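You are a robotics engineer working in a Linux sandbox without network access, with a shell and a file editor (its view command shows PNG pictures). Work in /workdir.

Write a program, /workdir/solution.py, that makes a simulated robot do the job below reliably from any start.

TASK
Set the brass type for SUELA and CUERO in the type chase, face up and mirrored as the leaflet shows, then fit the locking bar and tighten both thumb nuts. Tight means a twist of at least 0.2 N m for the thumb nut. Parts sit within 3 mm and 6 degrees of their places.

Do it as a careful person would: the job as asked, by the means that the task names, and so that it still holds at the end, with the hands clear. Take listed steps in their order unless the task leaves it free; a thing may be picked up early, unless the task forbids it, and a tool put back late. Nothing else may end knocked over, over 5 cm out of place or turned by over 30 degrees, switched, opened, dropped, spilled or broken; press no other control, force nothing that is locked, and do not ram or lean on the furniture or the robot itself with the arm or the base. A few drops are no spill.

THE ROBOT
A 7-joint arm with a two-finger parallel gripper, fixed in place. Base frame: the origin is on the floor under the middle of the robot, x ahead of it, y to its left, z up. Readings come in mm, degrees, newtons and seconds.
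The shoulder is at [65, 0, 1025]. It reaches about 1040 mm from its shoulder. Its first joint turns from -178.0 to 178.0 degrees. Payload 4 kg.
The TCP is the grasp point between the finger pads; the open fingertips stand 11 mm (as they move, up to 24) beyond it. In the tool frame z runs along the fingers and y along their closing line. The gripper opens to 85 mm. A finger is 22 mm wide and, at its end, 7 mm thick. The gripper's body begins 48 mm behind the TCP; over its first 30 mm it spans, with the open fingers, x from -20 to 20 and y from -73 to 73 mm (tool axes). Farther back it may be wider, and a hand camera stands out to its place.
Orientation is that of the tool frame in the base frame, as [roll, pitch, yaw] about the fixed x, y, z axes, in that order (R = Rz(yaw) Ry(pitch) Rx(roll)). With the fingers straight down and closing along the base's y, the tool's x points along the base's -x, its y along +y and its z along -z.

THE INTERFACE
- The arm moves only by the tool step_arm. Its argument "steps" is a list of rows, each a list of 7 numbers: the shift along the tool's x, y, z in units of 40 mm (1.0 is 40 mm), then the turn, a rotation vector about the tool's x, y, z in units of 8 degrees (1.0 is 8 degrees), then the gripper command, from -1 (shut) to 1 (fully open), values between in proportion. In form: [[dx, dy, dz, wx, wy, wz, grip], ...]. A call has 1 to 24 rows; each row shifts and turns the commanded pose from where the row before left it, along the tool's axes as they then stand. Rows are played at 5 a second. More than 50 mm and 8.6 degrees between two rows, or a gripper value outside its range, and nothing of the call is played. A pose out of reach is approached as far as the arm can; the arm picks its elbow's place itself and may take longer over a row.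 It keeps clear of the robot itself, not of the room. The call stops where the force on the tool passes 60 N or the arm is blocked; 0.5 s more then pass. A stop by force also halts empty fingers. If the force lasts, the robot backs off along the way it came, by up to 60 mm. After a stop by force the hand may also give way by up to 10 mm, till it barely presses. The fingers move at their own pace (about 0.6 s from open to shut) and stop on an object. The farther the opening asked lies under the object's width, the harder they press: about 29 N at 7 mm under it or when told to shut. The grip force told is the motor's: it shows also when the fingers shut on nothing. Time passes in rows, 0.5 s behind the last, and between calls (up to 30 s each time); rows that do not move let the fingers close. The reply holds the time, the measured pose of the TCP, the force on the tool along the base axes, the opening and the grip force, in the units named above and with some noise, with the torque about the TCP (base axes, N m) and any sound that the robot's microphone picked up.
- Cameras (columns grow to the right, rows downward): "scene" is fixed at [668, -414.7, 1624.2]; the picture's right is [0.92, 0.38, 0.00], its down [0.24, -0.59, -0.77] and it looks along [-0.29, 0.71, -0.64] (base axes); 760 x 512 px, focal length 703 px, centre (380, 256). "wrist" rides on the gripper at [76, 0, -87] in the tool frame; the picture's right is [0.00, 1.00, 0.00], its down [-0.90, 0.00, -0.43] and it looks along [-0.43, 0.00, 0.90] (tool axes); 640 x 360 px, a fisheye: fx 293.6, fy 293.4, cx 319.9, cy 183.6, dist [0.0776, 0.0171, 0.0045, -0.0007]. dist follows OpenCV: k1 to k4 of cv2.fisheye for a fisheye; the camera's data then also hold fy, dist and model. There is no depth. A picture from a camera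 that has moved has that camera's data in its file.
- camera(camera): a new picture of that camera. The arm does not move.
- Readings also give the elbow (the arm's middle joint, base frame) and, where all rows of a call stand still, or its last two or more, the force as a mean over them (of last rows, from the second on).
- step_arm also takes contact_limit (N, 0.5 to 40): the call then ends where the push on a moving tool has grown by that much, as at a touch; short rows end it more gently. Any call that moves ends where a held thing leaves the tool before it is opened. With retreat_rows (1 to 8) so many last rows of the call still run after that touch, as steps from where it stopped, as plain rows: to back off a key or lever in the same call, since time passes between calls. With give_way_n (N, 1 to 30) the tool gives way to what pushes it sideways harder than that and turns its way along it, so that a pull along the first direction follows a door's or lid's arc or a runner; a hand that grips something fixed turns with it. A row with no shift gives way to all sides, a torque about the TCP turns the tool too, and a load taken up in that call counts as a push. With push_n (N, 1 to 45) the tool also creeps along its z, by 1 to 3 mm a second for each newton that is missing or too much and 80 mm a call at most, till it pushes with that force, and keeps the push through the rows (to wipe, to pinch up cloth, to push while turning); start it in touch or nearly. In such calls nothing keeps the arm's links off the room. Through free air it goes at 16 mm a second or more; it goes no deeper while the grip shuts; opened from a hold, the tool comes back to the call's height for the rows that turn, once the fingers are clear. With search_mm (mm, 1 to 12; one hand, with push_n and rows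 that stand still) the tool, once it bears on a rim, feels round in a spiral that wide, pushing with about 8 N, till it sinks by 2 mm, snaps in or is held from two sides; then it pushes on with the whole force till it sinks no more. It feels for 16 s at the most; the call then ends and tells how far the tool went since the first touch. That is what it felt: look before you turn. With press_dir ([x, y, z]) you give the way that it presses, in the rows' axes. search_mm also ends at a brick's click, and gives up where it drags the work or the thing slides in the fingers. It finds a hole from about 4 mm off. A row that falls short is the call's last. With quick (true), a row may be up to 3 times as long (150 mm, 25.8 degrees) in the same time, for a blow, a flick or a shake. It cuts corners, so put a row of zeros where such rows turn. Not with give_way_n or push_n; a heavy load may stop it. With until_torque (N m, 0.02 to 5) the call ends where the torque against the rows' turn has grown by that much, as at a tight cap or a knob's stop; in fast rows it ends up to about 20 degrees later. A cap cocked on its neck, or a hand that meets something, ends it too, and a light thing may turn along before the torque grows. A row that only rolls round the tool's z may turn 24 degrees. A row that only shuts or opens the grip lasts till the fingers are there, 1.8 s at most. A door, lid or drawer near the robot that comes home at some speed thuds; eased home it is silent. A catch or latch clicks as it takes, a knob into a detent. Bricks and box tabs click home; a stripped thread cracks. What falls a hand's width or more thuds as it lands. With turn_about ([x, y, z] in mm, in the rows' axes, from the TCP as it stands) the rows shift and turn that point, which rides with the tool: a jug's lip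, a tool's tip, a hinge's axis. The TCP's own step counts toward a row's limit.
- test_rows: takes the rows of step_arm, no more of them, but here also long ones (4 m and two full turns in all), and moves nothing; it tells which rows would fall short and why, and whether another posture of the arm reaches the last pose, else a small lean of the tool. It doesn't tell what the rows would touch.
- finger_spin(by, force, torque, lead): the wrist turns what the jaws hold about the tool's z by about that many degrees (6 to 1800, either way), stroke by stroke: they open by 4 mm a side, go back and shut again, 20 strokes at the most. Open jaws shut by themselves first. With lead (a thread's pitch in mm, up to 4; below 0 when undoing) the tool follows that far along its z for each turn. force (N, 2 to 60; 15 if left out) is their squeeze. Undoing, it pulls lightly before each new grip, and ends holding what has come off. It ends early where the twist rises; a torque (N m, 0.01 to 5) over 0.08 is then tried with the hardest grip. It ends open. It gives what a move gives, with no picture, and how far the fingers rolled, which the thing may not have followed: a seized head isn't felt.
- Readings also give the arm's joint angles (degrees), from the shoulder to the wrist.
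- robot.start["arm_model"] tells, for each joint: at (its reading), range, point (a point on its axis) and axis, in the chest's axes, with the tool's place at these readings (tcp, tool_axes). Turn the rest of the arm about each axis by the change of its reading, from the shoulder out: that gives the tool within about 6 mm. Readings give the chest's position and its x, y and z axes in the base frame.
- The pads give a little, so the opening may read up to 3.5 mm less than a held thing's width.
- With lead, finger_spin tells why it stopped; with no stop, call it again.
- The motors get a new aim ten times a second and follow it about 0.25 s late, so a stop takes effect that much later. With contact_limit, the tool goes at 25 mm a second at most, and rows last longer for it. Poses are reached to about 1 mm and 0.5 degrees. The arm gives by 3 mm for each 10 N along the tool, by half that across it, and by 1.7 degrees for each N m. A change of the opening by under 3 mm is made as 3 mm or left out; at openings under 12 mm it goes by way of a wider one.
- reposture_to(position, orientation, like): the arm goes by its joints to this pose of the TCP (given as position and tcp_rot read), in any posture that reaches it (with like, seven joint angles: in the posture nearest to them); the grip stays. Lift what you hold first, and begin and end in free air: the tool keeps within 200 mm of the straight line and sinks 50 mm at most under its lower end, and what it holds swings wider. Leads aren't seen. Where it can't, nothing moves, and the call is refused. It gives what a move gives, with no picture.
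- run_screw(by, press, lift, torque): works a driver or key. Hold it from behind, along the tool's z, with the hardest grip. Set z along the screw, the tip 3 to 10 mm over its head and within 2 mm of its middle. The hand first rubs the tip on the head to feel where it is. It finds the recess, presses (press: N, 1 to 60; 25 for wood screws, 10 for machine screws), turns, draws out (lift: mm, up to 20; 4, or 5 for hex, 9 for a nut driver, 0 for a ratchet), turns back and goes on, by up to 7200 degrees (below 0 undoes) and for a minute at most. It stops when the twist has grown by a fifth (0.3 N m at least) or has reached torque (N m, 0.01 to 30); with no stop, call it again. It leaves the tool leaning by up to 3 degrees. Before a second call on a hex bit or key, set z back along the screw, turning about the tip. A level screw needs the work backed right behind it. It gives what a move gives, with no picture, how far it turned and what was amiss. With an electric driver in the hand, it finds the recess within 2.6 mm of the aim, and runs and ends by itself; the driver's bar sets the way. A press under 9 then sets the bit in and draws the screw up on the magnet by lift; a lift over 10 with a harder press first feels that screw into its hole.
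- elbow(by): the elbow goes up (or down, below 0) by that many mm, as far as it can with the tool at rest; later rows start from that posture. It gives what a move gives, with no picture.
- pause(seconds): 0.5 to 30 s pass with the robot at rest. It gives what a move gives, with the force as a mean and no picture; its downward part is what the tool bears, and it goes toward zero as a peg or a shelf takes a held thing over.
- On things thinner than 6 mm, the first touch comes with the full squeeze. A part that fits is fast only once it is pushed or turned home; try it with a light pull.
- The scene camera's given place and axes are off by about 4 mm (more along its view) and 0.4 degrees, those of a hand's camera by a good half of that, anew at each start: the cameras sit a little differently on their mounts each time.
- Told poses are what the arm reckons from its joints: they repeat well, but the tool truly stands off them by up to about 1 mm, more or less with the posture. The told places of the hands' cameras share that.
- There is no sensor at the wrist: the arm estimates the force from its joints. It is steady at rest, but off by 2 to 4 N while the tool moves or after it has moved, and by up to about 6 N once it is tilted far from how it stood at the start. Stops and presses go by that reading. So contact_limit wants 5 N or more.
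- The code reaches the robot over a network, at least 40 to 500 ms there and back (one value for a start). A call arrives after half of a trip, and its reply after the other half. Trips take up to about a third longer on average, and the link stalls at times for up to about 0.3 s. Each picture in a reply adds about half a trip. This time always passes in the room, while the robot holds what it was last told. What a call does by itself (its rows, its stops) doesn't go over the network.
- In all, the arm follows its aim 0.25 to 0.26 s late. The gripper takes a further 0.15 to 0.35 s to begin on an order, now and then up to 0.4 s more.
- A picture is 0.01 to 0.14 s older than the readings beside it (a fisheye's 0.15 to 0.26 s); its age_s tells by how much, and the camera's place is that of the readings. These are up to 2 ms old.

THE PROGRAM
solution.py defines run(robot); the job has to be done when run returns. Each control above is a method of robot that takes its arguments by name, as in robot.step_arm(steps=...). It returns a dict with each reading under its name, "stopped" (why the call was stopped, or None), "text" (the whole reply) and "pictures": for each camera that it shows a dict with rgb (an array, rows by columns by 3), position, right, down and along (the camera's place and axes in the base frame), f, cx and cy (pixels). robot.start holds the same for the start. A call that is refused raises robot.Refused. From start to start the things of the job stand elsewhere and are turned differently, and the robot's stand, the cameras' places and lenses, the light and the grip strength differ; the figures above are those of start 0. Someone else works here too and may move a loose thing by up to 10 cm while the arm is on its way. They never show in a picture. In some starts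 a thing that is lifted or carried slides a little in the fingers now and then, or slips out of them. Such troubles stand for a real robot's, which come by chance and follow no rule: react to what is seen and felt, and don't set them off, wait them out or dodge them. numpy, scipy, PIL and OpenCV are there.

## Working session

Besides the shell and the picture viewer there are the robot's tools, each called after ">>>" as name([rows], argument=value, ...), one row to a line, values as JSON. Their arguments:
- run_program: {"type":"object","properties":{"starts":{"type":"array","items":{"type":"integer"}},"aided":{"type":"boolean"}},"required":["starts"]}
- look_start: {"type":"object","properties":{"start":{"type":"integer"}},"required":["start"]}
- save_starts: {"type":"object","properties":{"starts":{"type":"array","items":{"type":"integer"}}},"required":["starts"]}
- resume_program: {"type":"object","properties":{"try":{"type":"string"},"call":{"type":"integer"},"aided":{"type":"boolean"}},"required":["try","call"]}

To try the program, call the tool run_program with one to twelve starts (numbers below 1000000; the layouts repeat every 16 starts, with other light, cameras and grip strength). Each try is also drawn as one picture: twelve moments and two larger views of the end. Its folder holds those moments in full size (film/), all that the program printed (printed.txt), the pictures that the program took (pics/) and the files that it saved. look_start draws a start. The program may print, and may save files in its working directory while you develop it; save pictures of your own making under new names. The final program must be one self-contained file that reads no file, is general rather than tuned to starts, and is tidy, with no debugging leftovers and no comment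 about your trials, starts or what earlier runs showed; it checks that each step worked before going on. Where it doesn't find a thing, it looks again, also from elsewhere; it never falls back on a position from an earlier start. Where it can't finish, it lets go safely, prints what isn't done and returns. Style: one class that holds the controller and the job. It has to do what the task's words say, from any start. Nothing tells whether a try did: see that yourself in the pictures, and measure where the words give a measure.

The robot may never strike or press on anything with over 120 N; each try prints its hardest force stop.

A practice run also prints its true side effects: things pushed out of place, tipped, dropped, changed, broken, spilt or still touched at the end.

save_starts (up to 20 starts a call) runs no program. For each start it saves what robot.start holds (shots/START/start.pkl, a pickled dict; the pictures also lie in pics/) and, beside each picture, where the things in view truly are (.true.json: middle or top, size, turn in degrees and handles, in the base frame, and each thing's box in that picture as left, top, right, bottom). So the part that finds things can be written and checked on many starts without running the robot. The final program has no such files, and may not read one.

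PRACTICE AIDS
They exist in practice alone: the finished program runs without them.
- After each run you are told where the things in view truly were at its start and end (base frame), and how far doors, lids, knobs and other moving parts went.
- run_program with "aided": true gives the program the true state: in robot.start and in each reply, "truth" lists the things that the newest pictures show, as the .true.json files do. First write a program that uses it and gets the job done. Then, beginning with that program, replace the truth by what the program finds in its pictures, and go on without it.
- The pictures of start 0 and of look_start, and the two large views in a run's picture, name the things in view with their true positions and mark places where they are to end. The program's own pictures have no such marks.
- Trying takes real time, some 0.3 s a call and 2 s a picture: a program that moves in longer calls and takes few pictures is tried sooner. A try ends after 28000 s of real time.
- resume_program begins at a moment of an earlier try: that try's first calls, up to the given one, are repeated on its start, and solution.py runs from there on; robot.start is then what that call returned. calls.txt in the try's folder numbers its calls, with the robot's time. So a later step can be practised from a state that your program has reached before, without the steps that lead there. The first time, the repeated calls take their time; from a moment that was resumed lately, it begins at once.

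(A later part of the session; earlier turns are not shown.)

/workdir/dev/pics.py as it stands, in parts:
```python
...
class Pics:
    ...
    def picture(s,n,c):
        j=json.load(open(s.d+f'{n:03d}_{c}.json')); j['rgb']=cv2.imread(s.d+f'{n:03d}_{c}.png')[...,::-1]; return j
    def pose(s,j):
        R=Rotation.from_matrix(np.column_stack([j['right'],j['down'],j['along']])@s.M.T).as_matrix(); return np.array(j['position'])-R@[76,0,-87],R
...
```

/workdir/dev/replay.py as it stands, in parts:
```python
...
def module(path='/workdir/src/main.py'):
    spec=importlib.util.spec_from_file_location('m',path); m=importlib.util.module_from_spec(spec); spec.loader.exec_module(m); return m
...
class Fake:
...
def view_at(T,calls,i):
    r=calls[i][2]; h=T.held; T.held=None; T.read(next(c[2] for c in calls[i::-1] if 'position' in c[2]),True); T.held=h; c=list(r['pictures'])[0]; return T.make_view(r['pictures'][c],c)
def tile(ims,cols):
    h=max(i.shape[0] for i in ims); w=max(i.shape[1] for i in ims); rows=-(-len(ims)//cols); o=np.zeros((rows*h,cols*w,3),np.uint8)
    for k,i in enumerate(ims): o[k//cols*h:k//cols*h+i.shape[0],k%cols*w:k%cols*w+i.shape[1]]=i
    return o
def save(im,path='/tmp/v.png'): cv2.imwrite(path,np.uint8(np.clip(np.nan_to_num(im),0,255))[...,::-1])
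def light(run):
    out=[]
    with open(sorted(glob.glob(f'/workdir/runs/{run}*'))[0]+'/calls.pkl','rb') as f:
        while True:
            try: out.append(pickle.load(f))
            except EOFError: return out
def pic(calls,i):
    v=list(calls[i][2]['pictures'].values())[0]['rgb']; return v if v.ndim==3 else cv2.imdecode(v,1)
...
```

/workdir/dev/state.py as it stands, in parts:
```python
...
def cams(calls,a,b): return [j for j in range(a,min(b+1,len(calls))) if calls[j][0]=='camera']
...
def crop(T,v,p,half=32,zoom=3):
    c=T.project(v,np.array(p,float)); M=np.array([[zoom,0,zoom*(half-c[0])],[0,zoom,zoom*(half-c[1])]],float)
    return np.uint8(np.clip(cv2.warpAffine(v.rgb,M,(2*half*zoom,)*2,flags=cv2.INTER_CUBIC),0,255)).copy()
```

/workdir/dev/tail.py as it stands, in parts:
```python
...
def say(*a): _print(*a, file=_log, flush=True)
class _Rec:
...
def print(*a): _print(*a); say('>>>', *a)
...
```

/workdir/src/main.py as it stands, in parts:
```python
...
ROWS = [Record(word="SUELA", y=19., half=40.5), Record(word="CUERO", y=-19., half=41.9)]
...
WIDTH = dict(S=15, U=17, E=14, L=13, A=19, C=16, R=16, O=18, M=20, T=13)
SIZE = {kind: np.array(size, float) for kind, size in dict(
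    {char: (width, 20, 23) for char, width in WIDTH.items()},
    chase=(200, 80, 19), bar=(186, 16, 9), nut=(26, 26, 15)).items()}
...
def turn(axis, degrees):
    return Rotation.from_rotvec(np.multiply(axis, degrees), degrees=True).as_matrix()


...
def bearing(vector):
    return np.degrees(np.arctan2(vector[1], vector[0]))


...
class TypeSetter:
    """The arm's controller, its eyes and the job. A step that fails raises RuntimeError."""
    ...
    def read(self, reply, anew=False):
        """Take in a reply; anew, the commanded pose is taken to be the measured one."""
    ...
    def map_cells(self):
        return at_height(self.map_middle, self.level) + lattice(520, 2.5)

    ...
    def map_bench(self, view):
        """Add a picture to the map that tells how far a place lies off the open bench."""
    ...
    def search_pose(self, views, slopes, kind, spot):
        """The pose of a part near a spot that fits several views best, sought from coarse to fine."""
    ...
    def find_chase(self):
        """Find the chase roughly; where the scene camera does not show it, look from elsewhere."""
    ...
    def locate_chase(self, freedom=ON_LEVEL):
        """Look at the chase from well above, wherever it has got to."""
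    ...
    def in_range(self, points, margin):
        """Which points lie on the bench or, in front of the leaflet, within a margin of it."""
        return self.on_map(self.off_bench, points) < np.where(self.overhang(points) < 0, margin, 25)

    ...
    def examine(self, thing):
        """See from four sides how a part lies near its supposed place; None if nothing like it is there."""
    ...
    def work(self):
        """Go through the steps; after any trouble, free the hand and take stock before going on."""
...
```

View /tmp/v.png

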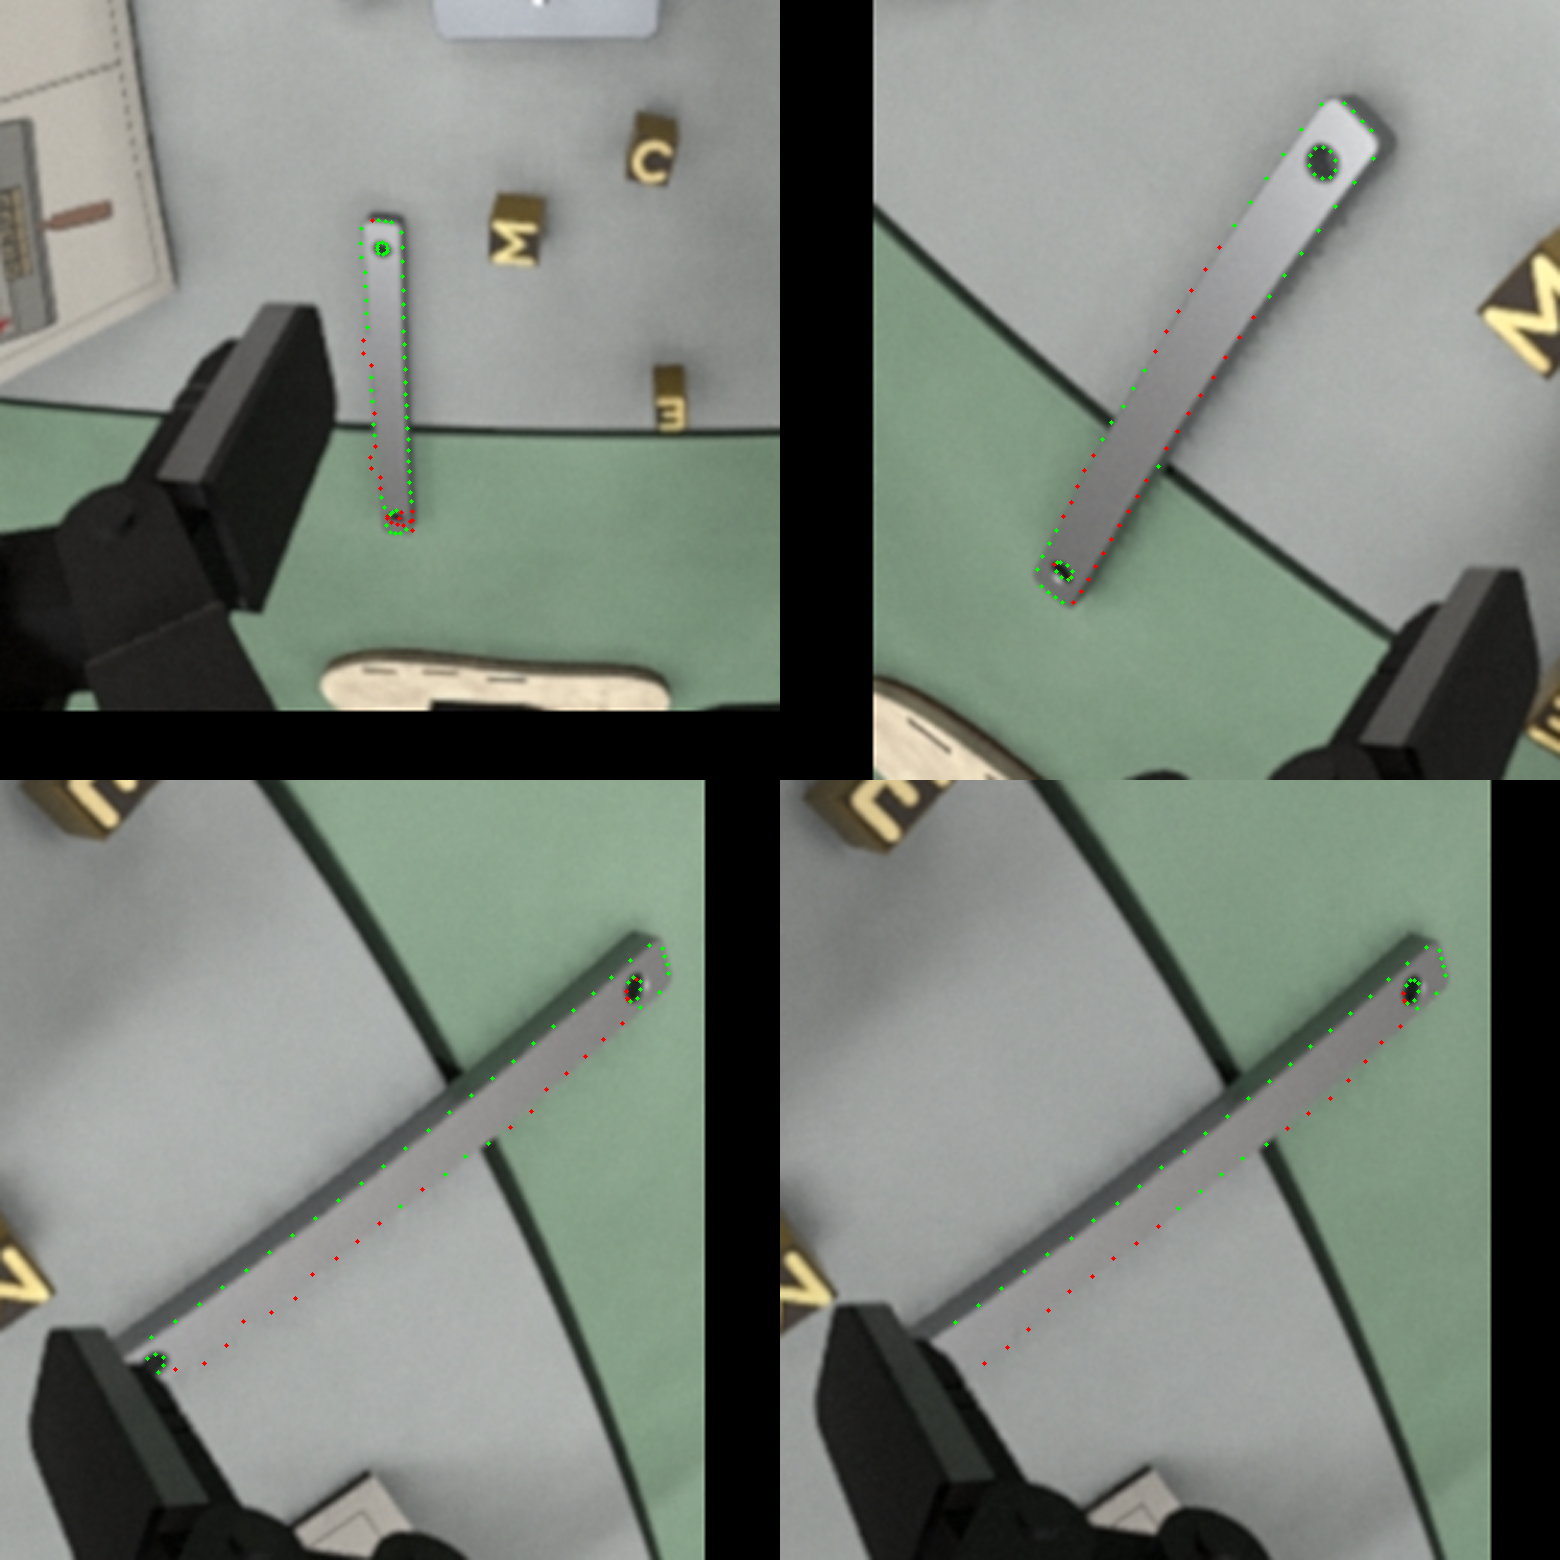

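```bash
cd /workdir; cat dev/state.py; cat dev/replay.py | head -80; cat dev/build.sh; cat dev/exp_fall.py; ls dev; ls runs | wc -l; ls runs/042_start313
```

```text
import sys; sys.path.insert(0,'/workdir/dev')
from replay import *
import os
def calibrated(T):
    while True:
        try: T.find_chase(); T.calibrate(); return
        except RuntimeError: T.free_hand()
def state(run, m, upto=None):
    """A controller calibrated as in that run, with the first survey's map; calls with lazily decoded pictures."""
    calls=light(run)
    class Lazy(dict):
        def __getitem__(s,k):
            v=dict.__getitem__(s,k); return cv2.imdecode(v,1) if k=='rgb' else v
    for n,k,r in calls:
        if r.get('pictures'): r['pictures']={c:Lazy(v) for c,v in r['pictures'].items()}
    cache=f'/tmp/st_{run}.pkl'
    if not os.path.exists(cache):
        m0=module(sorted(glob.glob(f'/workdir/runs/{run}*'))[0]+'/solution.py'); T=m0.TypeSetter(Fake(calls)); calibrated(T); i=T.robot.i
        idx=[j for j in range(i+1,len(calls)) if calls[j][0]=='camera'][:4]
        for j in idx: T.map_bench(view_at(T,calls,j))
        pickle.dump({k:getattr(T,k,150) for k in 'mount level chase white bench off_bench map_middle back depth'.split()},open(cache,'wb'))
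    T=m.TypeSetter(Fake(calls)); T.__dict__.update(pickle.load(open(cache,'rb'))); return T,calls
def cams(calls,a,b): return [j for j in range(a,min(b+1,len(calls))) if calls[j][0]=='camera']
def kind(t): n=t['name']; return n[7].upper() if 'letter' in n else 'bar' if 'locking bar' in n else 'nut' if 'thumb nut' in n else None
def crop(T,v,p,half=32,zoom=3):
    c=T.project(v,np.array(p,float)); M=np.array([[zoom,0,zoom*(half-c[0])],[0,zoom,zoom*(half-c[1])]],float)
    return np.uint8(np.clip(cv2.warpAffine(v.rgb,M,(2*half*zoom,)*2,flags=cv2.INTER_CUBIC),0,255)).copy()
import pickle, cv2, numpy as np, importlib.util, sys, glob
np.set_printoptions(suppress=True, precision=2, linewidth=220)
def load(run):
    run=sorted(glob.glob(f'/workdir/runs/{run}*'))[0] if not run.startswith('/') else run
    out=[]
    with open(run+'/calls.pkl','rb') as f:
        while True:
            try: n,k,r=pickle.load(f)
            except EOFError: break
            if r.get('pictures'): r['pictures']={c:{**v,'rgb':cv2.imdecode(v['rgb'],1)} for c,v in r['pictures'].items()}
            out.append((n,k,r))
    return out
def module(path='/workdir/src/main.py'):
    spec=importlib.util.spec_from_file_location('m',path); m=importlib.util.module_from_spec(spec); spec.loader.exec_module(m); return m
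class Stop(BaseException): pass
class Fake:
    class Refused(Exception): pass
    def __init__(s,calls,until=10**9): s.calls=calls; s.start=calls[0][2]; s.i=0; s.until=until
    n=property(lambda s:s.i)
    truth=property(lambda s:next((c[2]['truth'] for c in s.calls[s.i::-1] if c[2].get('truth')),None))
    def __getattr__(s,name):
        def call(**kw):
            if s.i>=s.until or s.i+1>=len(s.calls): raise Stop()
            n,k,r=s.calls[s.i+1]
            if n!=name:
                if name=='reposture_to': raise s.Refused('replayed refusal')
                raise Stop(f'diverged at {s.i+1}: {n} vs {name}')
            s.i+=1
            return r
        return call
def replay(run,until,path=None):
    import os
    d=sorted(glob.glob(f'/workdir/runs/{run}*'))[0]; calls=load(d); m=module(path or d+'/solution.py')
    T=m.TypeSetter(Fake(calls,until))
    try: T.work()
    except Stop as e: print('stop',T.robot.i,e)
    return m,T,calls
def view_at(T,calls,i):
    r=calls[i][2]; h=T.held; T.held=None; T.read(next(c[2] for c in calls[i::-1] if 'position' in c[2]),True); T.held=h; c=list(r['pictures'])[0]; return T.make_view(r['pictures'][c],c)
def tile(ims,cols):
    h=max(i.shape[0] for i in ims); w=max(i.shape[1] for i in ims); rows=-(-len(ims)//cols); o=np.zeros((rows*h,cols*w,3),np.uint8)
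    for k,i in enumerate(ims): o[k//cols*h:k//cols*h+i.shape[0],k%cols*w:k%cols*w+i.shape[1]]=i
    return o
def save(im,path='/tmp/v.png'): cv2.imwrite(path,np.uint8(np.clip(np.nan_to_num(im),0,255))[...,::-1])
def light(run):
    out=[]
    with open(sorted(glob.glob(f'/workdir/runs/{run}*'))[0]+'/calls.pkl','rb') as f:
        while True:
            try: out.append(pickle.load(f))
            except EOFError: return out
def pic(calls,i):
    v=list(calls[i][2]['pictures'].values())[0]['rgb']; return v if v.ndim==3 else cv2.imdecode(v,1)
def show(calls,a,b):
    for i in range(a,b):
        n,k,r=calls[i]; print(i,r.get('t'),n,{a:(b if a!='steps' else len(b)) for a,b in k.items() if a not in('position','orientation','like')},r.get('position'),r.get('tcp_rot'),'F',r.get('force'),'M',r.get('wrist_torque'),r.get('opening'),r.get('finger_force'),(r.get('stopped') or '')[:70])
cd /workdir; cat src/main.py dev/tail.py > solution.py; python -c "import ast;ast.parse(open('solution.py').read())"

_hover = TypeSetter.hover
def _hover_drop(T, x, y, swing=0):
    key = len(T.fitted)
    if key not in T._dropped and key in (4, 7, 9, 10, 11, 12):
        T._dropped.add(key); rng = T._rng
        if T.held.kind in WIDTH: x, y = x + 18, y * .7
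        p, R = T.held_for(x + rng.normal(0, 7), y + rng.normal(0, 7), 34, swing)
        d = turn(Z, rng.uniform(0, 360)) @ X; v = rng.choice([0, 0, 2, 5])
        T.travel(p - 2 * v * d, R @ turn(Z, rng.uniform(-40, 40)))
        kind, w = T.held.kind, T.held.width; T.held = None; T.gap = w + 12
        T.play([(T.aim + d * v * k, T.aim_R @ turn(Z, k * 2)) for k in range(1, 5)])
        raise RuntimeError(f'TESTDROP {kind}')
    return _hover(T, x, y, swing)
TypeSetter.hover = _hover_drop
def _tighten(T, nut): nut.tight = True
TypeSetter.tighten = _tighten
_gf = TypeSetter.grasp_for
def _grasp_for(T, thing):
    g = _gf(T, thing)
    if not thing.stands:
        C = T.chase.R
        say(f"   grasp {thing.kind} at {(thing.p - T.in_chase(0, 0, 0)) @ C} ups {thing.R[2]} tip {(g.p + 24 * g.R[:, 2] - T.in_chase(0, 0, 0)) @ C} y {C.T @ g.R[:, 1]} z {C.T @ g.R[:, 2]} w {g.width:.1f} cost {g.cost:.0f} clear {T.clearance(g.p, g.R, g.width, thing):.1f}")
    return g
TypeSetter.grasp_for = _grasp_for
class _Cap(BaseException): pass
def print(*a):
    _print(*a); say('>>>', *a, _T[0].reply['position'], _T[0].reply['opening'], _T[0].reply['force'])
    if 'not found' in str(a[0]) or _T[0].robot.n > 2200: raise _Cap()
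_T = []
def run(robot):
    T = TypeSetter(_Rec(robot)); _T.append(T)
    T._dropped = set(); T._rng = np.random.default_rng(int(robot.start['pictures']['wrist']['rgb'].sum()))
    try: T.work()
    except _Cap: say('CAPPED')
__pycache__
anneal.py
barviews.py
base.py
build.sh
dims.py
drops.py
exams.py
exp_carry.py
exp_drop.py
exp_fall.py
exp_finger.py
exp_head.py
exp_pitch.py
fallen.py
glyphfit.py
lay.py
lg.sh
main_v025.py
main_v026.py
main_v027.py
main_v028.py
main_v029.py
main_v031.py
main_v032.py
main_v039.py
main_v042.py
ontop.py
pics.py
replay.py
scene_0.png
scene_1.png
scene_2.png
scene_3.png
state.py
surveys.py
tail.py
tail_force.py
truth.py
v.png
v2.png
vis.py
x_003_start0.pkl
x_004_start9.pkl
x_006_start1.pkl
x_006_start14.pkl
x_006_start8.pkl
136
calls.txt
film
film.png
pics
printed.txt
solution.py
```

```bash
cd /workdir; awk '$1>=850 && $1<=930' runs/042_start313/calls.txt | tr '\n' ';'; echo; wc -l runs/042_start313/calls.txt; tail -30 log.txt
```

```text
850 1649.2 s camera;851 1656.8 s step_arm;852 1657.9 s pause;853 1658.0 s camera;854 1668.1 s step_arm;855 1669.2 s pause;856 1669.3 s camera;857 1675.3 s step_arm;858 1678.7 s step_arm;859 1679.8 s pause;860 1679.9 s camera;861 1681.5 s step_arm;862 1682.7 s pause;863 1682.8 s camera;864 1683.7 s step_arm;865 1693.2 s reposture_to;866 1694.1 s step_arm;867 1695.2 s pause;868 1695.3 s camera;869 1696.9 s step_arm;870 1698.0 s pause;871 1698.1 s camera;872 1702.5 s step_arm;873 1705.0 s step_arm;874 1707.0 s step_arm;875 1708.2 s step_arm;876 1710.8 s step_arm;877 1712.2 s step_arm;878 1713.9 s step_arm;879 1715.5 s step_arm;880 1716.7 s step_arm;881 1718.5 s step_arm;882 1720.4 s step_arm;883 1723.3 s step_arm;884 1724.5 s pause;885 1724.7 s camera;886 1727.4 s step_arm;887 1728.2 s step_arm;888 1738.5 s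 reposture_to;889 1740.3 s step_arm;890 1741.4 s pause;891 1741.5 s camera;892 1747.0 s step_arm;893 1748.1 s pause;894 1748.2 s camera;895 1755.8 s step_arm;896 1757.0 s pause;897 1757.1 s camera;898 1767.3 s step_arm;899 1768.4 s pause;900 1768.5 s camera;901 1775.3 s step_arm;902 1779.3 s step_arm;903 1780.5 s pause;904 1780.7 s camera;905 1782.9 s step_arm;906 1784.0 s pause;907 1784.2 s camera;908 1785.8 s step_arm;909 1795.0 s reposture_to;910 1795.8 s step_arm;911 1796.9 s pause;912 1797.0 s camera;913 1798.5 s step_arm;914 1799.6 s pause;915 1799.8 s camera;916 1803.2 s step_arm;917 1804.4 s step_arm;918 1807.2 s step_arm;919 1808.6 s step_arm;920 1810.2 s step_arm;921 1811.9 s step_arm;922 1813.1 s step_arm;923 1815.7 s step_arm;924 1816.8 s pause;925 1816.9 s camera;926 1819.6 s step_arm;927 1820.4 s step_arm;928 1831.1 s reposture_to;929 1833.4 s step_arm;930 1834.5 s pause;
1133 runs/042_start313/calls.txt
26 t44 calibrate chase[427.85 442.   749.5 ] y-45.1 s0.91 level 740.0 mount [ 1.41 -1.4  -4.47 -0.22 -0.01  0.1 ]
```

```bash
cd /workdir; cat dev/tail.py; python3 - <<'E'
import sys; sys.path.insert(0,'/workdir/dev')
from pics import *
m=module(); P=Pics('042_start313',m); T=P.T
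print(T.chase.p,m.bearing(T.chase.R[:,0]),T.level,T.mount)
print([n for n in P.ns if n>780])
for n in [n for n in P.ns if 780<n<900]:
    p,R=P.pose(P.picture(n,'wrist')); print(n,p.round())
E
awk '$1>=780 && $1<=850' runs/042_start313/calls.txt | tr '\n' ';'
```

```text
# ---- development only
import pickle as _pk, time as _time
np.set_printoptions(suppress=True, precision=2, linewidth=220)
_log = open('log.txt', 'w')
import builtins as _b
_print = _b.print
def say(*a): _print(*a, file=_log, flush=True)
class _Rec:
    def __init__(s, robot):
        s._r = robot; s.start = robot.start; s.Refused = robot.Refused; s.f = open('calls.pkl', 'wb'); s.n = 0; s.truth = robot.start.get('truth'); s.keep('start', {}, robot.start)
    def keep(s, name, kw, rep):
        r = dict(rep)
        if r.get('pictures'): r['pictures'] = {k: {**v, 'rgb': cv2.imencode('.png', v['rgb'])[1]} for k, v in r['pictures'].items()}
        _pk.dump((name, kw, r), s.f); s.f.flush()
        if r.get('truth'): s.truth = r['truth']
    def __getattr__(s, name):
        def call(**kw):
            rep = getattr(s._r, name)(**kw); s.n += 1; s.keep(name, kw, rep)
            if (rep.get('stopped') and 'as much as was asked' not in rep['stopped'] and 'torque grew' not in rep['stopped']) or 'out of reach' in rep['text'] or name == 'finger_spin' or 'search_mm' in kw or 'sound' in rep['text'] or 'heard' in rep['text']:
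                say(f'   !{s.n} {name}', rep.get('position'), rep.get('opening'), ' | '.join(l for l in rep['text'].split('chest axes')[-1].split('\n')[1:] if l)[:260])
            return rep
        return call
def _kind(t): n = t['name']; return n[7].upper() if 'letter' in n else 'bar' if 'bar' in n else 'nut' if 'nut' in n else None
def _fmt(T, x):
    if isinstance(x, Record) and hasattr(x, 'kind') and hasattr(x, 'R'):
        o = f"{x.kind}{x.p} y{bearing(x.R[:, 0]):.1f}" + (f" s{x.score:.2f}" if hasattr(x, 'score') else '')
        tt = [t for t in getattr(T.robot, 'truth', None) or [] if _kind(t) == x.kind]
        if tt:
            t = min(tt, key=lambda t: np.linalg.norm(x.p - t['centre'])); o += f" (err {np.round(x.p - t['centre'], 1)} {wrap(bearing(x.R[:, 0]) - t.get('yaw', 0)):.0f})"
        return o
    if isinstance(x, Record): return ''
    if isinstance(x, (tuple, list)): return ' '.join(_fmt(T, y) for y in x)
    if isinstance(x, (float, np.floating)): return f'{x:.2f}'
    return str(x)
def _trace(name, after):
    if not hasattr(TypeSetter, name): return
    f = getattr(TypeSetter, name)
    def g(T, *a, **k):
        r = f(T, *a, **k); say(f"{getattr(T.robot, 'n', 0)} t{T.reply['t']:.0f} {name}", after(T, a, r)); return r
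    g.__name__ = name; setattr(TypeSetter, name, g)
_trace('calibrate', lambda T, a, r: f"{_fmt(T, T.chase)} level {T.level:.1f} mount {T.mount}")
_trace('survey', lambda T, a, r: ' '.join(f'{t.kind}{t.clearness:.2f}' for t in T.loose) + f" missing {list(T.missing().elements())}")
_trace('suspects', lambda T, a, r: _fmt(T, r))
_trace('examine', lambda T, a, r: _fmt(T, r) + (f" stands {r.stands} z {r.R[:, 2]}" if r else ''))
_trace('recognise', lambda T, a, r: _fmt(T, r))
_trace("take", lambda T, a, r: f"held {T.held.p} final {T.held.final} lean {T.R[:, 2]} open {T.reply['opening']} F {T.reply['finger_force']} J {np.round(T.reply['joint angles'])}")
_trace('park', lambda T, a, r: _fmt(T, r) + f" z {r.R[:, 2]} lean {T.R[:, 2]} J {np.round(T.reply['joint angles'])}")
_trace('check_chase', lambda T, a, r: f"{r} {_fmt(T, T.chase)}")
def _inhand(T):
    tt = [t for t in T.robot.truth or [] if T.held and _kind(t) == T.held.kind]
    if not tt: return ''
    t = min(tt, key=lambda t: np.linalg.norm(T.p - t['centre'])); return f" TRUE slide {np.round((t['centre'] - T.p) @ T.R - T.held.p, 1)} tilt {t.get('tilt')}"
_trace('hover', lambda T, a, r: _inhand(T))
_trace('lower', lambda T, a, r: f"{_fmt(T, a)} -> {r} at {(T.p + T.R @ T.held.p - T.chase.p) @ T.chase.R} held {T.held.p} under {T.underside():.1f} F {T.reply['force']}")
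def _nut(T):
    tt = [t for t in T.robot.truth or [] if _kind(t) == 'nut']
    if not tt: return ''
    t = min(tt, key=lambda t: np.linalg.norm(T.p - t['centre'])); return f"nut {t['centre']} {t['yaw']}"
_trace('stroke', lambda T, a, r: f"{a[2]} {r[0]} {r[1]:.0f} {_nut(T)} F {T.reply['force']} J {np.round(T.reply['joint angles'])}")
_trace('press_on', lambda T, a, r: _fmt(T, r))
_fb = TypeSetter.fit_blocks
def _fit_blocks(T, *a, **k): T._last = _fb(T, *a, **k); return T._last
TypeSetter.fit_blocks = _fit_blocks
_trace('seated', lambda T, a, r: f"{a[1].kind} {r} packed {a[1].packed:.1f} " + ' '.join(f"{(f.p - T.chase.p) @ T.chase.R} yaw {turn_between(T.chase.R, f.R)[2]:.1f} s{f.score:.2f}" for f in T._last))
_trace('review_rows', lambda T, a, r: r)
_trace('set_letter', lambda T, a, r: f"===== {T.fitted[-1].kind} {T.fitted[-1].p}")
def print(*a): _print(*a); say('>>>', *a)
def run(robot):
    TypeSetter(_Rec(robot)).work()
[394.33 406.59 749.5 ] -44.95349458053813 740 [ 0.51  1.78  1.73 -0.13 -0.09 -0.24]
[784, 794, 799, 811, 818, 822, 832, 851, 862, 869, 872, 875, 878, 882, 885, 890, 893, 904, 910, 913, 916, 919, 923, 926, 931, 934, 951, 957, 960, 963, 966, 970, 973, 978, 981, 992, 998, 1001, 1004, 1007, 1011, 1014, 1019, 1022, 1038, 1044, 1047, 1050, 1053, 1057, 1060, 1065, 1068, 1079, 1085, 1088, 1091, 1094, 1098, 1101, 1106, 1109, 1124, 1130, 1133, 1136, 1139, 1143, 1146, 1151, 1154, 1164, 1170, 1174, 1177, 1180, 1184, 1187, 1192, 1195]
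784 [361. 413. 828.]
794 [368. 406. 831.]
799 [195. 484. 832.]
811 [352. 422. 828.]
818 [356. 419. 831.]
822 [459. 513. 821.]
832 [409. 392. 818.]
851 [132. 490. 822.]
862 [394. 407. 928.]
869 [203. 596. 970.]
872 [316. 484. 969.]
875 [430. 371. 969.]
878 [543. 258. 969.]
882 [ 78. 568. 832.]
885 [ 74. 399. 831.]
890 [ 76. 399. 831.]
893 [ 79. 568. 831.]
780 1512.2 s step_arm;781 1513.5 s step_arm;782 1514.3 s step_arm;783 1515.5 s step_arm;784 1516.6 s step_arm;785 1520.1 s step_arm;786 1521.3 s step_arm;787 1523.6 s step_arm;788 1524.4 s step_arm;789 1525.5 s pause;790 1525.7 s camera;791 1527.1 s step_arm;792 1527.9 s step_arm;793 1529.2 s step_arm;794 1531.8 s step_arm;795 1533.0 s step_arm;796 1534.0 s step_arm;797 1535.4 s step_arm;798 1536.6 s step_arm;799 1539.4 s step_arm;800 1540.5 s pause;801 1540.6 s camera;802 1543.8 s step_arm;803 1544.6 s step_arm;804 1546.9 s reposture_to;805 1548.7 s step_arm;806 1549.8 s pause;807 1549.9 s camera;808 1555.4 s step_arm;809 1556.6 s pause;810 1556.7 s camera;811 1563.8 s step_arm;812 1564.9 s pause;813 1565.1 s camera;814 1575.4 s step_arm;815 1576.5 s pause;816 1576.7 s camera;817 1583.3 s step_arm;818 1587.2 s step_arm;819 1588.4 s pause;820 1588.5 s camera;821 1590.7 s step_arm;822 1591.8 s pause;823 1591.9 s camera;824 1592.8 s step_arm;825 1602.4 s reposture_to;826 1603.2 s step_arm;827 1604.3 s pause;828 1604.4 s camera;829 1606.0 s step_arm;830 1607.1 s pause;831 1607.2 s camera;832 1611.0 s step_arm;833 1612.6 s step_arm;834 1615.2 s step_arm;835 1616.5 s step_arm;836 1618.1 s step_arm;837 1619.7 s step_arm;838 1620.9 s step_arm;839 1624.3 s step_arm;840 1625.4 s pause;841 1625.5 s camera;842 1628.8 s step_arm;843 1629.6 s step_arm;844 1640.2 s reposture_to;845 1642.2 s step_arm;846 1643.3 s pause;847 1643.5 s camera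;848 1647.9 s step_arm;849 1649.1 s pause;850 1649.2 s camera;
```

```bash
cd /workdir; cat > dev/exp_nut.py <<'E'

def run(robot):
    r = robot.pause(seconds=.5)
    class W:
        Refused = robot.Refused
        start = dict(r, pictures={c: robot.camera(camera=c)['pictures'][c] for c in ('scene', 'wrist')})
        def __getattr__(s, n): return getattr(robot, n)
    T = TypeSetter(_Rec(W()))
    def cal():
        T.mount = np.array([0.51, 1.78, 1.73, -0.13, -0.09, -0.24]); T.level = 740
        T.chase = Record(kind='chase', p=np.array([394.33, 406.59, 749.5]), R=turn(Z, -44.95))
        for row in ROWS:
            x = row.half
            for c in row.word:
                T.fitted.append(Record(kind=c, row=row, packed=x - WIDTH[c] / 2, p=np.array([x - WIDTH[c] / 2, row.y, 21 - 7]))); x -= WIDTH[c]
        T.fitted.append(Record(kind="bar", row=None, p=(SIZE["chase"] + SIZE["bar"]) * Z / 2))
        T.handled = True
        T.locate_chase()
    T.calibrate = cal
    _gf = T.grasp_for
    def gf(thing):
        g = _gf(thing)
        if not thing.stands: say(f"   grasp {thing.kind} at {thing.p} ups {thing.R[2]} tip {g.p + 24 * g.R[:, 2]} y {g.R[:, 1]} z {g.R[:, 2]} w {g.width:.1f} cost {g.cost:.0f}")
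        return g
    T.grasp_for = gf
    T.tighten = lambda nut: setattr(nut, 'tight', True)
    T.work()
E
cp solution.py /tmp/keep_v042.py; cat src/main.py dev/tail.py dev/exp_nut.py > solution.py; python3 -c "import ast;ast.parse(open('solution.py').read())"
```

```text
(no output)
```

>>> resume_program(try="042_start313", call=800, aided=true)

```text
start 313: the program ran to its end; ended at 4648 s after 1530 calls; force stops 0; side effects: none; picture: runs/043_start313/film.png
truly, at the start (base frame, mm): letter s type middle [540.0, 159.0, 752.0], turned 177.0 degrees; letter u type middle [218.0, 327.0, 752.0], turned 81.0 degrees; letter e type middle [561.0, 274.0, 752.0], turned 139.0 degrees; letter l type middle [303.0, 623.0, 752.0], turned -155.0 degrees; letter a type middle [609.0, 348.0, 752.0], turned -1.0 degrees; letter c type middle [175.0, 438.0, 752.0], turned 59.0 degrees; letter u type middle [464.0, 241.0, 752.0], turned 9.0 degrees; letter e type middle [388.0, 514.0, 752.0], turned -10.0 degrees; letter r type middle [730.0, 350.0, 752.0], turned -92.0 degrees; letter o type middle [195.0, 487.0, 752.0], turned -126.0 degrees; locking bar middle [456.0, 512.0, 744.0], turned -41.0 degrees; thumb nut middle [130.0, 490.0, 747.0], turned -101.0 degrees; thumb nut middle [554.0, 368.0, 747.0], turned 89.0 degrees; type chase middle [362.0, 377.0, 760.0], turned -45.0 degrees; letter t type middle [488.0, 163.0, 752.0], turned -35.0 degrees; letter m type middle [276.0, 544.0, 752.0], turned -51.0 degrees
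truly, at the end (base frame, mm): letter s type middle [429.0, 397.0, 764.0], turned 135.0 degrees; letter u type middle [391.0, 381.0, 764.0], turned -45.0 degrees; letter e type middle [407.0, 419.0, 764.0], turned -45.0 degrees; letter l type middle [396.0, 431.0, 764.0], turned -45.0 degrees; letter a type middle [384.0, 442.0, 764.0], turned -45.0 degrees; letter c type middle [403.0, 370.0, 764.0], turned -45.0 degrees; letter u type middle [418.0, 408.0, 764.0], turned -45.0 degrees; letter e type middle [380.0, 392.0, 764.0], turned -45.0 degrees; letter r type middle [370.0, 403.0, 764.0], turned -45.0 degrees; letter o type middle [357.0, 415.0, 764.0], turned 135.0 degrees; locking bar middle [393.0, 406.0, 763.0], turned -45.0 degrees; thumb nut middle [71.0, 482.0, 747.0], turned -106.0 degrees; thumb nut middle [554.0, 368.0, 747.0], turned 89.0 degrees; letter m type middle [276.0, 544.0, 752.0], turned -51.0 degrees; type chase middle [362.0, 377.0, 760.0], turned -45.0 degrees; leaflet middle [674.0, 682.0, 873.0], turned -69.0 degrees
Trouble: not found: nut
Trouble: not found: nut
Trouble: not found: nut
Trouble: not found: nut
Trouble: not found: nut
Trouble: not found: nut
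Trouble: not found: nut
Trouble: the fingers missed nut
Trouble: the fingers missed nut
Trouble: the fingers missed nut
Not done: a thumb nut, a thumb nut
```

```bash
cd /workdir; cp dev/main_v042.py solution.py; ls runs/043_start313; cut -c1-230 runs/043_start313/log.txt | head -120
```

```text
calls.pkl
calls.txt
film
film.png
log.txt
pics
printed.txt
solution.py
18 t1576 survey nut1.88 T1.87 M1.86 nut1.41 missing []
33 t1603 recognise nut[555.99 368.07 747.5 ] y4.3 s0.86 (err [2.  0.1 0.5] -85)
33 t1603 recognise nut[556.18 369.28 747.5 ] y5.7 s0.86 (err [2.2 1.3 0.5] -83)
33 t1603 recognise nut[554.73 367.91 747.5 ] y4.0 s0.92 (err [ 0.7 -0.1  0.5] -85)
33 t1603 recognise nut[553.98 366.72 747.5 ] y3.3 s0.94 (err [-0.  -1.3  0.5] -86)
33 t1603 examine nut[554.9  367.57 747.5 ] y3.3 (err [ 0.9 -0.4  0.5] -86) stands True z [0. 0. 1.]
48 t1626 recognise T[487.43 162.43 751.5 ] y-34.2 s0.93 (err [-0.6 -0.6 -0.5] 1)
48 t1626 recognise T[486.77 161.25 751.5 ] y-35.1 s0.92 (err [-1.2 -1.8 -0.5] -0)
48 t1626 recognise T[489.5  162.14 751.5 ] y-34.2 s0.94 (err [ 1.5 -0.9 -0.5] 1)
48 t1626 recognise T[489.8  162.86 751.5 ] y-34.4 s0.94 (err [ 1.8 -0.1 -0.5] 1)
48 t1626 examine T[488.91 162.48 751.5 ] y-34.2 (err [ 0.9 -0.5 -0.5] 1) stands True z [0. 0. 1.]
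63 t1654 recognise M[277.2  544.58 751.5 ] y-50.9 s0.94 (err [ 1.2  0.6 -0.5] 0)
63 t1654 recognise M[276.9  545.63 751.5 ] y-50.8 s0.93 (err [ 0.9  1.6 -0.5] 0)
63 t1654 recognise M[275.97 543.72 751.5 ] y-51.1 s0.94 (err [-0.  -0.3 -0.5] -0)
63 t1654 recognise M[276.29 542.68 751.5 ] y-50.9 s0.94 (err [ 0.3 -1.3 -0.5] 0)
63 t1654 examine M[276.59 544.15 751.5 ] y-50.9 (err [ 0.6  0.2 -0.5] 0) stands True z [0. 0. 1.]
78 t1680 recognise nut[ 69.22 478.92 747.5 ] y18.8 s0.75 (err [-1.8 -3.1  0.5] 125)
78 t1680 recognise nut[ 69.7  483.46 747.5 ] y24.2 s0.72 (err [-1.3  1.5  0.5] 130)
78 t1680 recognise nut[ 75.4  486.42 747.5 ] y22.7 s0.53 (err [4.4 4.4 0.5] 129)
78 t1680 recognise None
78 t1680 examine None
78 t1680 suspects nut[393.15 433.33 793.21] y31.2 s29.87 (err [-160.8   65.3   46.2] -58) nut[354.65 425.   781.28] y-48.5 s25.04 (err [-199.3   57.    34.3] -138) nut[455.94 752.62 762.11] y161.6 s23.35 (err [-98.1 384.6  15.1] 7
93 t1712 examine None
108 t1734 examine None
123 t1758 examine None
138 t1782 examine None
138 t1782 review_rows True
177 t1872 survey nutinf Tinf Minf missing ['nut']
177 t1872 suspects nut[628.42 452.09 785.94] y-147.7 s14.64 (err [74.4 84.1 38.9] 123) nut[376.1  370.35 770.33] y-37.4 s14.36 (err [-177.9    2.3   23.3] -126) nut[487.91 161.96 746.  ] y70.5 s14.25 (err [ -66.1 -206.    -1. ] -1
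194 t1925 examine None
211 t1951 examine None
226 t1976 examine None
241 t2000 examine None
241 t2000 review_rows True
>>> Trouble: not found: nut
260 t2043 survey nut1.96 T1.87 M1.85 nut1.12 missing []
275 t2071 recognise None
275 t2071 recognise None
275 t2071 recognise None
275 t2071 recognise None
275 t2071 examine None
275 t2071 suspects nut[549.05 793.   768.71] y65.1 s33.33 (err [ -5.  425.   21.7] -24) nut[375.03 405.99 797.91] y-50.9 s30.09 (err [-179.    38.    50.9] -140) nut[550.98 735.79 789.42] y-114.8 s25.97 (err [ -3.  367.8  42.4] 15
290 t2104 examine None
307 t2129 examine None
322 t2150 examine None
337 t2173 examine None
337 t2173 review_rows True
376 t2257 survey nut1.96 M1.91 T1.87 nut1.14 missing []
393 t2287 recognise None
393 t2287 recognise None
393 t2287 recognise None
393 t2287 recognise None
393 t2287 examine None
393 t2287 suspects nut[648.24 449.8  773.36] y16.9 s14.39 (err [94.2 81.8 26.4] -72) nut[547.37 363.33 745.45] y7.9 s13.33 (err [-6.6 -4.7 -1.6] -81) nut[771.17 510.31 755.72] y83.8 s11.77 (err [217.2 142.3   8.7] -5) nut[719.28 4
408 t2334 examine None
423 t2359 examine None
438 t2384 examine None
453 t2407 examine None
453 t2407 review_rows True
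>>> Trouble: not found: nut
472 t2441 survey nut1.88 T1.86 M1.84 missing ['nut']
472 t2441 suspects nut[600.12 786.16 755.61] y-64.0 s24.15 (err [ 46.1 418.2   8.6] -153) nut[274.96 539.89 745.78] y-128.2 s23.53 (err [204.   57.9  -1.2] -22) nut[393.55 434.03 792.87] y-97.6 s28.80 (err [-160.5   66.    45.9] 1
489 t2481 examine None
504 t2507 examine None
521 t2532 examine None
536 t2556 examine None
536 t2556 review_rows True
575 t2649 survey nut1.94 M1.90 T1.86 missing ['nut']
575 t2649 suspects nut[371.96 449.41 768.58] y22.1 s14.72 (err [-182.    81.4   21.6] -67) nut[267.68 548.63 746.07] y0.5 s8.45 (err [196.7  66.6  -0.9] 106) nut[487.04 162.67 747.77] y140.4 s16.25 (err [ -67.  -205.3    0.8] 51) 
594 t2707 examine None
609 t2730 examine None
624 t2756 examine None
639 t2780 examine None
639 t2780 review_rows True
>>> Trouble: not found: nut
658 t2827 survey nut1.96 T1.86 M1.84 missing ['nut']
658 t2827 suspects nut[380.7  394.55 780.15] y-96.6 s32.91 (err [-173.3   26.6   33.1] 174) nut[555.98 741.01 782.84] y-164.0 s24.59 (err [  2.  373.   35.8] 107) nut[393.94 434.31 793.42] y21.8 s30.78 (err [-160.1   66.3   46.4] 
673 t2865 examine None
688 t2887 examine None
705 t2911 examine None
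720 t2932 examine None
720 t2932 review_rows True
759 t3027 survey nut1.96 M1.91 T1.86 missing ['nut']
759 t3027 suspects nut[737.07 457.75 784.53] y-119.0 s12.34 (err [183.1  89.7  37.5] 152) nut[363.26 382.13 774.76] y-140.0 s10.59 (err [-190.7   14.1   27.8] 131) nut[699.43 383.77 753.71] y-147.6 s10.47 (err [145.4  15.8   6.7] 
776 t3082 examine None
791 t3105 examine None
806 t3128 examine None
823 t3157 examine None
823 t3157 review_rows True
>>> Trouble: not found: nut
842 t3204 survey nut1.93 T1.87 M1.86 missing ['nut']
842 t3204 suspects nut[580.89 698.96 757.67] y-34.4 s43.26 (err [ 26.9 331.   10.7] -123) nut[359.05 416.43 782.65] y106.0 s27.98 (err [-195.    48.4   35.7] 17) nut[646.04 747.67 755.4 ] y89.6 s25.12 (err [ 92.  379.7   8.4] 1) n
857 t3243 examine None
872 t3268 examine None
887 t3293 examine None
902 t3318 examine None
902 t3318 review_rows True
941 t3414 survey nut1.94 M1.92 T1.87 missing ['nut']
941 t3414 suspects nut[759.2  508.59 763.69] y133.6 s12.30 (err [205.2 140.6  16.7] 45) nut[575.44 729.46 772.95] y-29.2 s11.27 (err [ 21.4 361.5  26. ] -118) nut[484.26 158.75 745.37] y21.4 s17.35 (err [ -69.7 -209.2   -1.6] -68)
958 t3470 examine None
973 t3495 examine None
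988 t3520 examine None
1003 t3543 examine None
1003 t3543 review_rows True
>>> Trouble: not found: nut
1022 t3588 survey nut1.96 T1.86 M1.85 missing ['nut']
1022 t3588 suspects nut[637.1  731.09 768.52] y-0.8 s24.64 (err [ 83.1 363.1  21.5] -90) nut[458.11 759.34 756.54] y-7.5 s23.39 (err [-95.9 391.3   9.5] -97) nut[579.85 697.35 758.05] y-81.3 s44.81 (err [ 25.8 329.4  11.1] -170) n
1037 t3626 examine None
1052 t3649 examine None
1067 t3674 examine None
1082 t3697 examine None
1082 t3697 review_rows True
1121 t3796 survey nut1.96 M1.92 T1.86 missing ['nut']
1121 t3796 suspects nut[641.45 448.13 763.42] y21.8 s20.30 (err [87.4 80.1 16.4] -67) nut[747.87 509.11 769.92] y155.3 s17.49 (err [193.9 141.1  22.9] 66) nut[752.49 670.62 764.22] y-23.6 s15.03 (err [198.5 302.6  17.2] -113) nut[
1138 t3852 examine None
1153 t3874 examine None
1168 t3896 examine None
1185 t3919 examine None
1185 t3919 review_rows True
>>> Trouble: not found: nut
```

```bash
cd /workdir; cut -c1-260 runs/043_start313/log.txt | sed -n '120,220p'; python3 - <<'E'
import sys; sys.path.insert(0,'/workdir/dev')
from state import *
calls=light('043_start313')
m=module()
ims=[]
for i in cams(calls,64,78):
    im=pic(calls,i); ims.append(im[...,:])
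    print(i,calls[i-1][2]['position'],calls[i-1][2]['tcp_rot'],[ (t['centre'],t.get('tilt'),t.get('yaw')) for t in calls[i][2].get('truth',[]) if 'nut' in t['name']])
save(tile(ims,2))
E
```

```text
>>> Trouble: not found: nut
1204 t3967 survey nut1.93 T1.86 M1.86 missing ['nut']
1204 t3967 suspects nut[581.15 700.71 756.16] y104.5 s42.50 (err [ 27.1 332.7   9.2] 16) nut[392.94 433.62 792.77] y-92.3 s29.81 (err [-161.1   65.6   45.8] 179) nut[354.82 425.36 781.33] y123.9 s29.19 (err [-199.2   57.4   34.3] 35) nut[551.09 734.37 789.76] 
1219 t4005 examine None
1236 t4030 examine None
1251 t4052 examine None
1266 t4074 examine None
1266 t4074 review_rows True
1305 t4169 survey nut1.99 M1.90 T1.86 missing ['nut']
1305 t4169 suspects nut[345.34 431.28 772.68] y19.9 s13.32 (err [-208.7   63.3   25.7] -69) nut[641.72 445.8  763.37] y-0.6 s21.14 (err [87.7 77.8 16.4] -90) nut[484.36 158.63 745.35] y-90.8 s16.88 (err [ -69.6 -209.4   -1.7] -180) nut[754.83 511.84 763.33] y1
1322 t4224 examine None
1337 t4248 examine None
1352 t4272 examine None
1367 t4298 examine None
1367 t4298 review_rows True
>>> Trouble: not found: nut
1386 t4348 survey nut1.96 T1.87 M1.85 missing ['nut']
1386 t4348 suspects nut[625.64 765.21 759.14] y147.2 s22.52 (err [ 71.6 397.2  12.1] 58) nut[581.3  699.64 757.41] y146.3 s42.17 (err [ 27.3 331.6  10.4] 57) nut[548.61 793.14 768.26] y72.7 s26.86 (err [ -5.4 425.1  21.3] -16) nut[277.69 537.74 745.95] y109.4 
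1401 t4387 examine None
1416 t4409 examine None
1431 t4430 examine nut[532.09 786.78 777.24] y171.8 s52.15 (err [-21.9 418.8  30.2] 83) stands False z [-0.23  0.93 -0.27]
   grasp nut at [532.09 786.78 777.24] ups [ 0.81  0.53 -0.27] tip [526.98 794.32 778.62] y [0.89 0.22 0.41] z [ 0.16  0.67 -0.72] w 26.0 cost 141
>>> Trouble: the fingers missed nut
1458 t4486 survey nut1.93 M1.85 T1.85 missing ['nut']
1458 t4486 suspects nut[556.36 717.25 751.16] y22.3 s48.21 (err [  2.4 349.3   4.2] -67) nut[551.37 734.4  749.42] y168.8 s45.56 (err [ -2.6 366.4   2.4] 80) nut[547.62 741.53 750.58] y120.5 s41.04 (err [ -6.4 373.5   3.6] 32) nut[563.86 689.42 754.44] y-84.9 
1473 t4525 examine nut[549.93 707.84 761.26] y154.7 s61.18 (err [ -4.1 339.8  14.3] 66) stands False z [-0.69 -0.24 -0.68]
   grasp nut at [549.93 707.84 761.26] ups [ 0.6  -0.41 -0.68] tip [550.02 707.57 755.95] y [ 0.29 -0.96  0.05] z [ 0.68  0.16 -0.72] w 26.0 cost 108
>>> Trouble: the fingers missed nut
1502 t4586 survey nut1.96 T1.87 M1.85 missing ['nut']
1502 t4586 suspects nut[551.53 724.15 753.28] y171.5 s45.63 (err [ -2.5 356.2   6.3] 83) nut[550.07 743.32 747.51] y99.5 s42.72 (err [ -3.9 375.3   0.5] 11) nut[563.05 695.91 752.88] y-162.7 s32.44 (err [  9.1 327.9   5.9] 108) nut[561.35 686.04 758.79] y13.9 
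1517 t4624 examine nut[544.48 720.59 761.64] y16.0 s58.97 (err [ -9.5 352.6  14.6] -73) stands False z [-0.68 -0.23 -0.69]
   grasp nut at [544.48 720.59 761.64] ups [-0.72  0.02 -0.69] tip [544.51 720.51 758.06] y [ 0.34 -0.94 -0.03] z [ 0.54  0.22 -0.81] w 26.0 cost 107
>>> Trouble: the fingers missed nut
>>> Not done: a thumb nut, a thumb nut
67 [76.1, 398.0, 832.2] [-180.0, -0.2, 178.4] [([71.0, 482.0, 747.0], 180, -106.0), ([554.0, 368.0, 747.0], 0, 89.0)]
70 [79.7, 568.6, 831.9] [-179.9, 0.3, 178.8] [([71.0, 482.0, 747.0], 180, -106.0), ([554.0, 368.0, 747.0], 0, 89.0)]
75 [79.9, 569.1, 832.7] [-179.7, 0.1, -1.4] [([71.0, 482.0, 747.0], 180, -106.0), ([554.0, 368.0, 747.0], 0, 89.0)]
78 [74.6, 399.2, 831.9] [180.0, 0.1, -1.8] [([71.0, 482.0, 747.0], 180, -106.0), ([554.0, 368.0, 747.0], 0, 89.0)]
```

View /tmp/v.png

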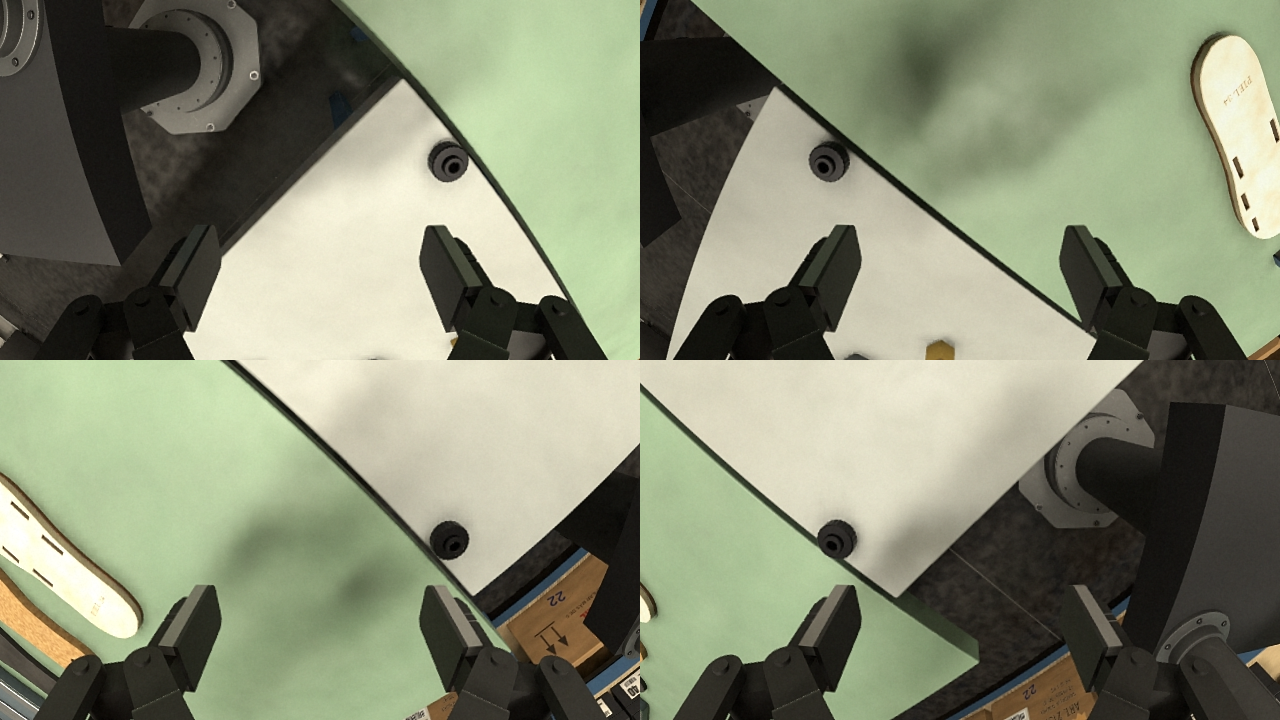

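```bash
cd /workdir; cat > /tmp/k.py <<'E'
import sys; sys.path.insert(0,'/workdir/dev')
from state import *
m=module()
calls=light('043_start313')
class Lazy(dict):
    def __getitem__(s,k):
        v=dict.__getitem__(s,k); return cv2.imdecode(v,1) if k=='rgb' else v
for n,k,r in calls:
    if r.get('pictures'): r['pictures']={c:Lazy(v) for c,v in r['pictures'].items()}
def setup(m):
    T=m.TypeSetter(Fake(calls)); T.find_chase()
    T.mount = np.array([0.51, 1.78, 1.73, -0.13, -0.09, -0.24]); T.level = 740
    T.chase = m.Record(kind='chase', p=np.array([394.33, 406.59, 749.5]), R=m.turn(m.Z, -44.95))
    for row in m.ROWS:
        x = row.half
        for c in row.word:
            T.fitted.append(m.Record(kind=c, row=row, packed=x - m.WIDTH[c] / 2, p=np.array([x - m.WIDTH[c] / 2, row.y, 21 - 7]))); x -= m.WIDTH[c]
    T.fitted.append(m.Record(kind="bar", row=None, p=(m.SIZE["chase"] + m.SIZE["bar"]) * m.Z / 2))
    for j in cams(calls,5,18): T.map_bench(view_at(T,calls,j))
    return T
def exam(T,views,thing):
    it=iter(views); T.rise=lambda:None; T.grip=lambda g:None; T.travel=lambda p,R:None; T.look=lambda:next(it)
    return T.examine(thing)
if __name__=='__main__':
    T=setup(m)
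    views=[view_at(T,calls,j) for j in cams(calls,64,78)]
    slopes=[T.slopes(v,'nut',[]) for v in views]
    print(T.search_pose(views,slopes,'nut',np.array([71,482,747.])))
    ims=[]
    for v,s in zip(views,slopes):
        ims.append(crop(T,v,[71,482,747],50,3)); v2=m.Record(**vars(v)); v2.rgb=np.dstack([np.hypot(s[...,0],s[...,1])*255]*3); ims.append(crop(T,v2,[71,482,747],50,3))
    for a,b in ((1417,1431),(1459,1473)):
        for j in cams(calls,a,b):
            v=view_at(T,calls,j); ims.append(crop(T,v,[532,787,777] if a==1417 else [550,708,761],150,1))
    ims.append(cv2.resize(np.uint8(np.dstack([T.bench*255,(T.off_bench==0)*150,(T.in_range(T.map_cells().reshape(-1,3),60).reshape(T.bench.shape))*255]))[::-1],(300,300)))
    save(tile(ims,4))
E
python3 /tmp/k.py
```

```text
namespace(kind='nut', p=array([ 85.9 , 485.51, 745.55]), R=array([[ 0.12,  0.77, -0.63],
       [-0.99,  0.15, -0.01],
       [ 0.09,  0.62,  0.78]]), score=np.float64(3.7022609652137275), stands=False)
```

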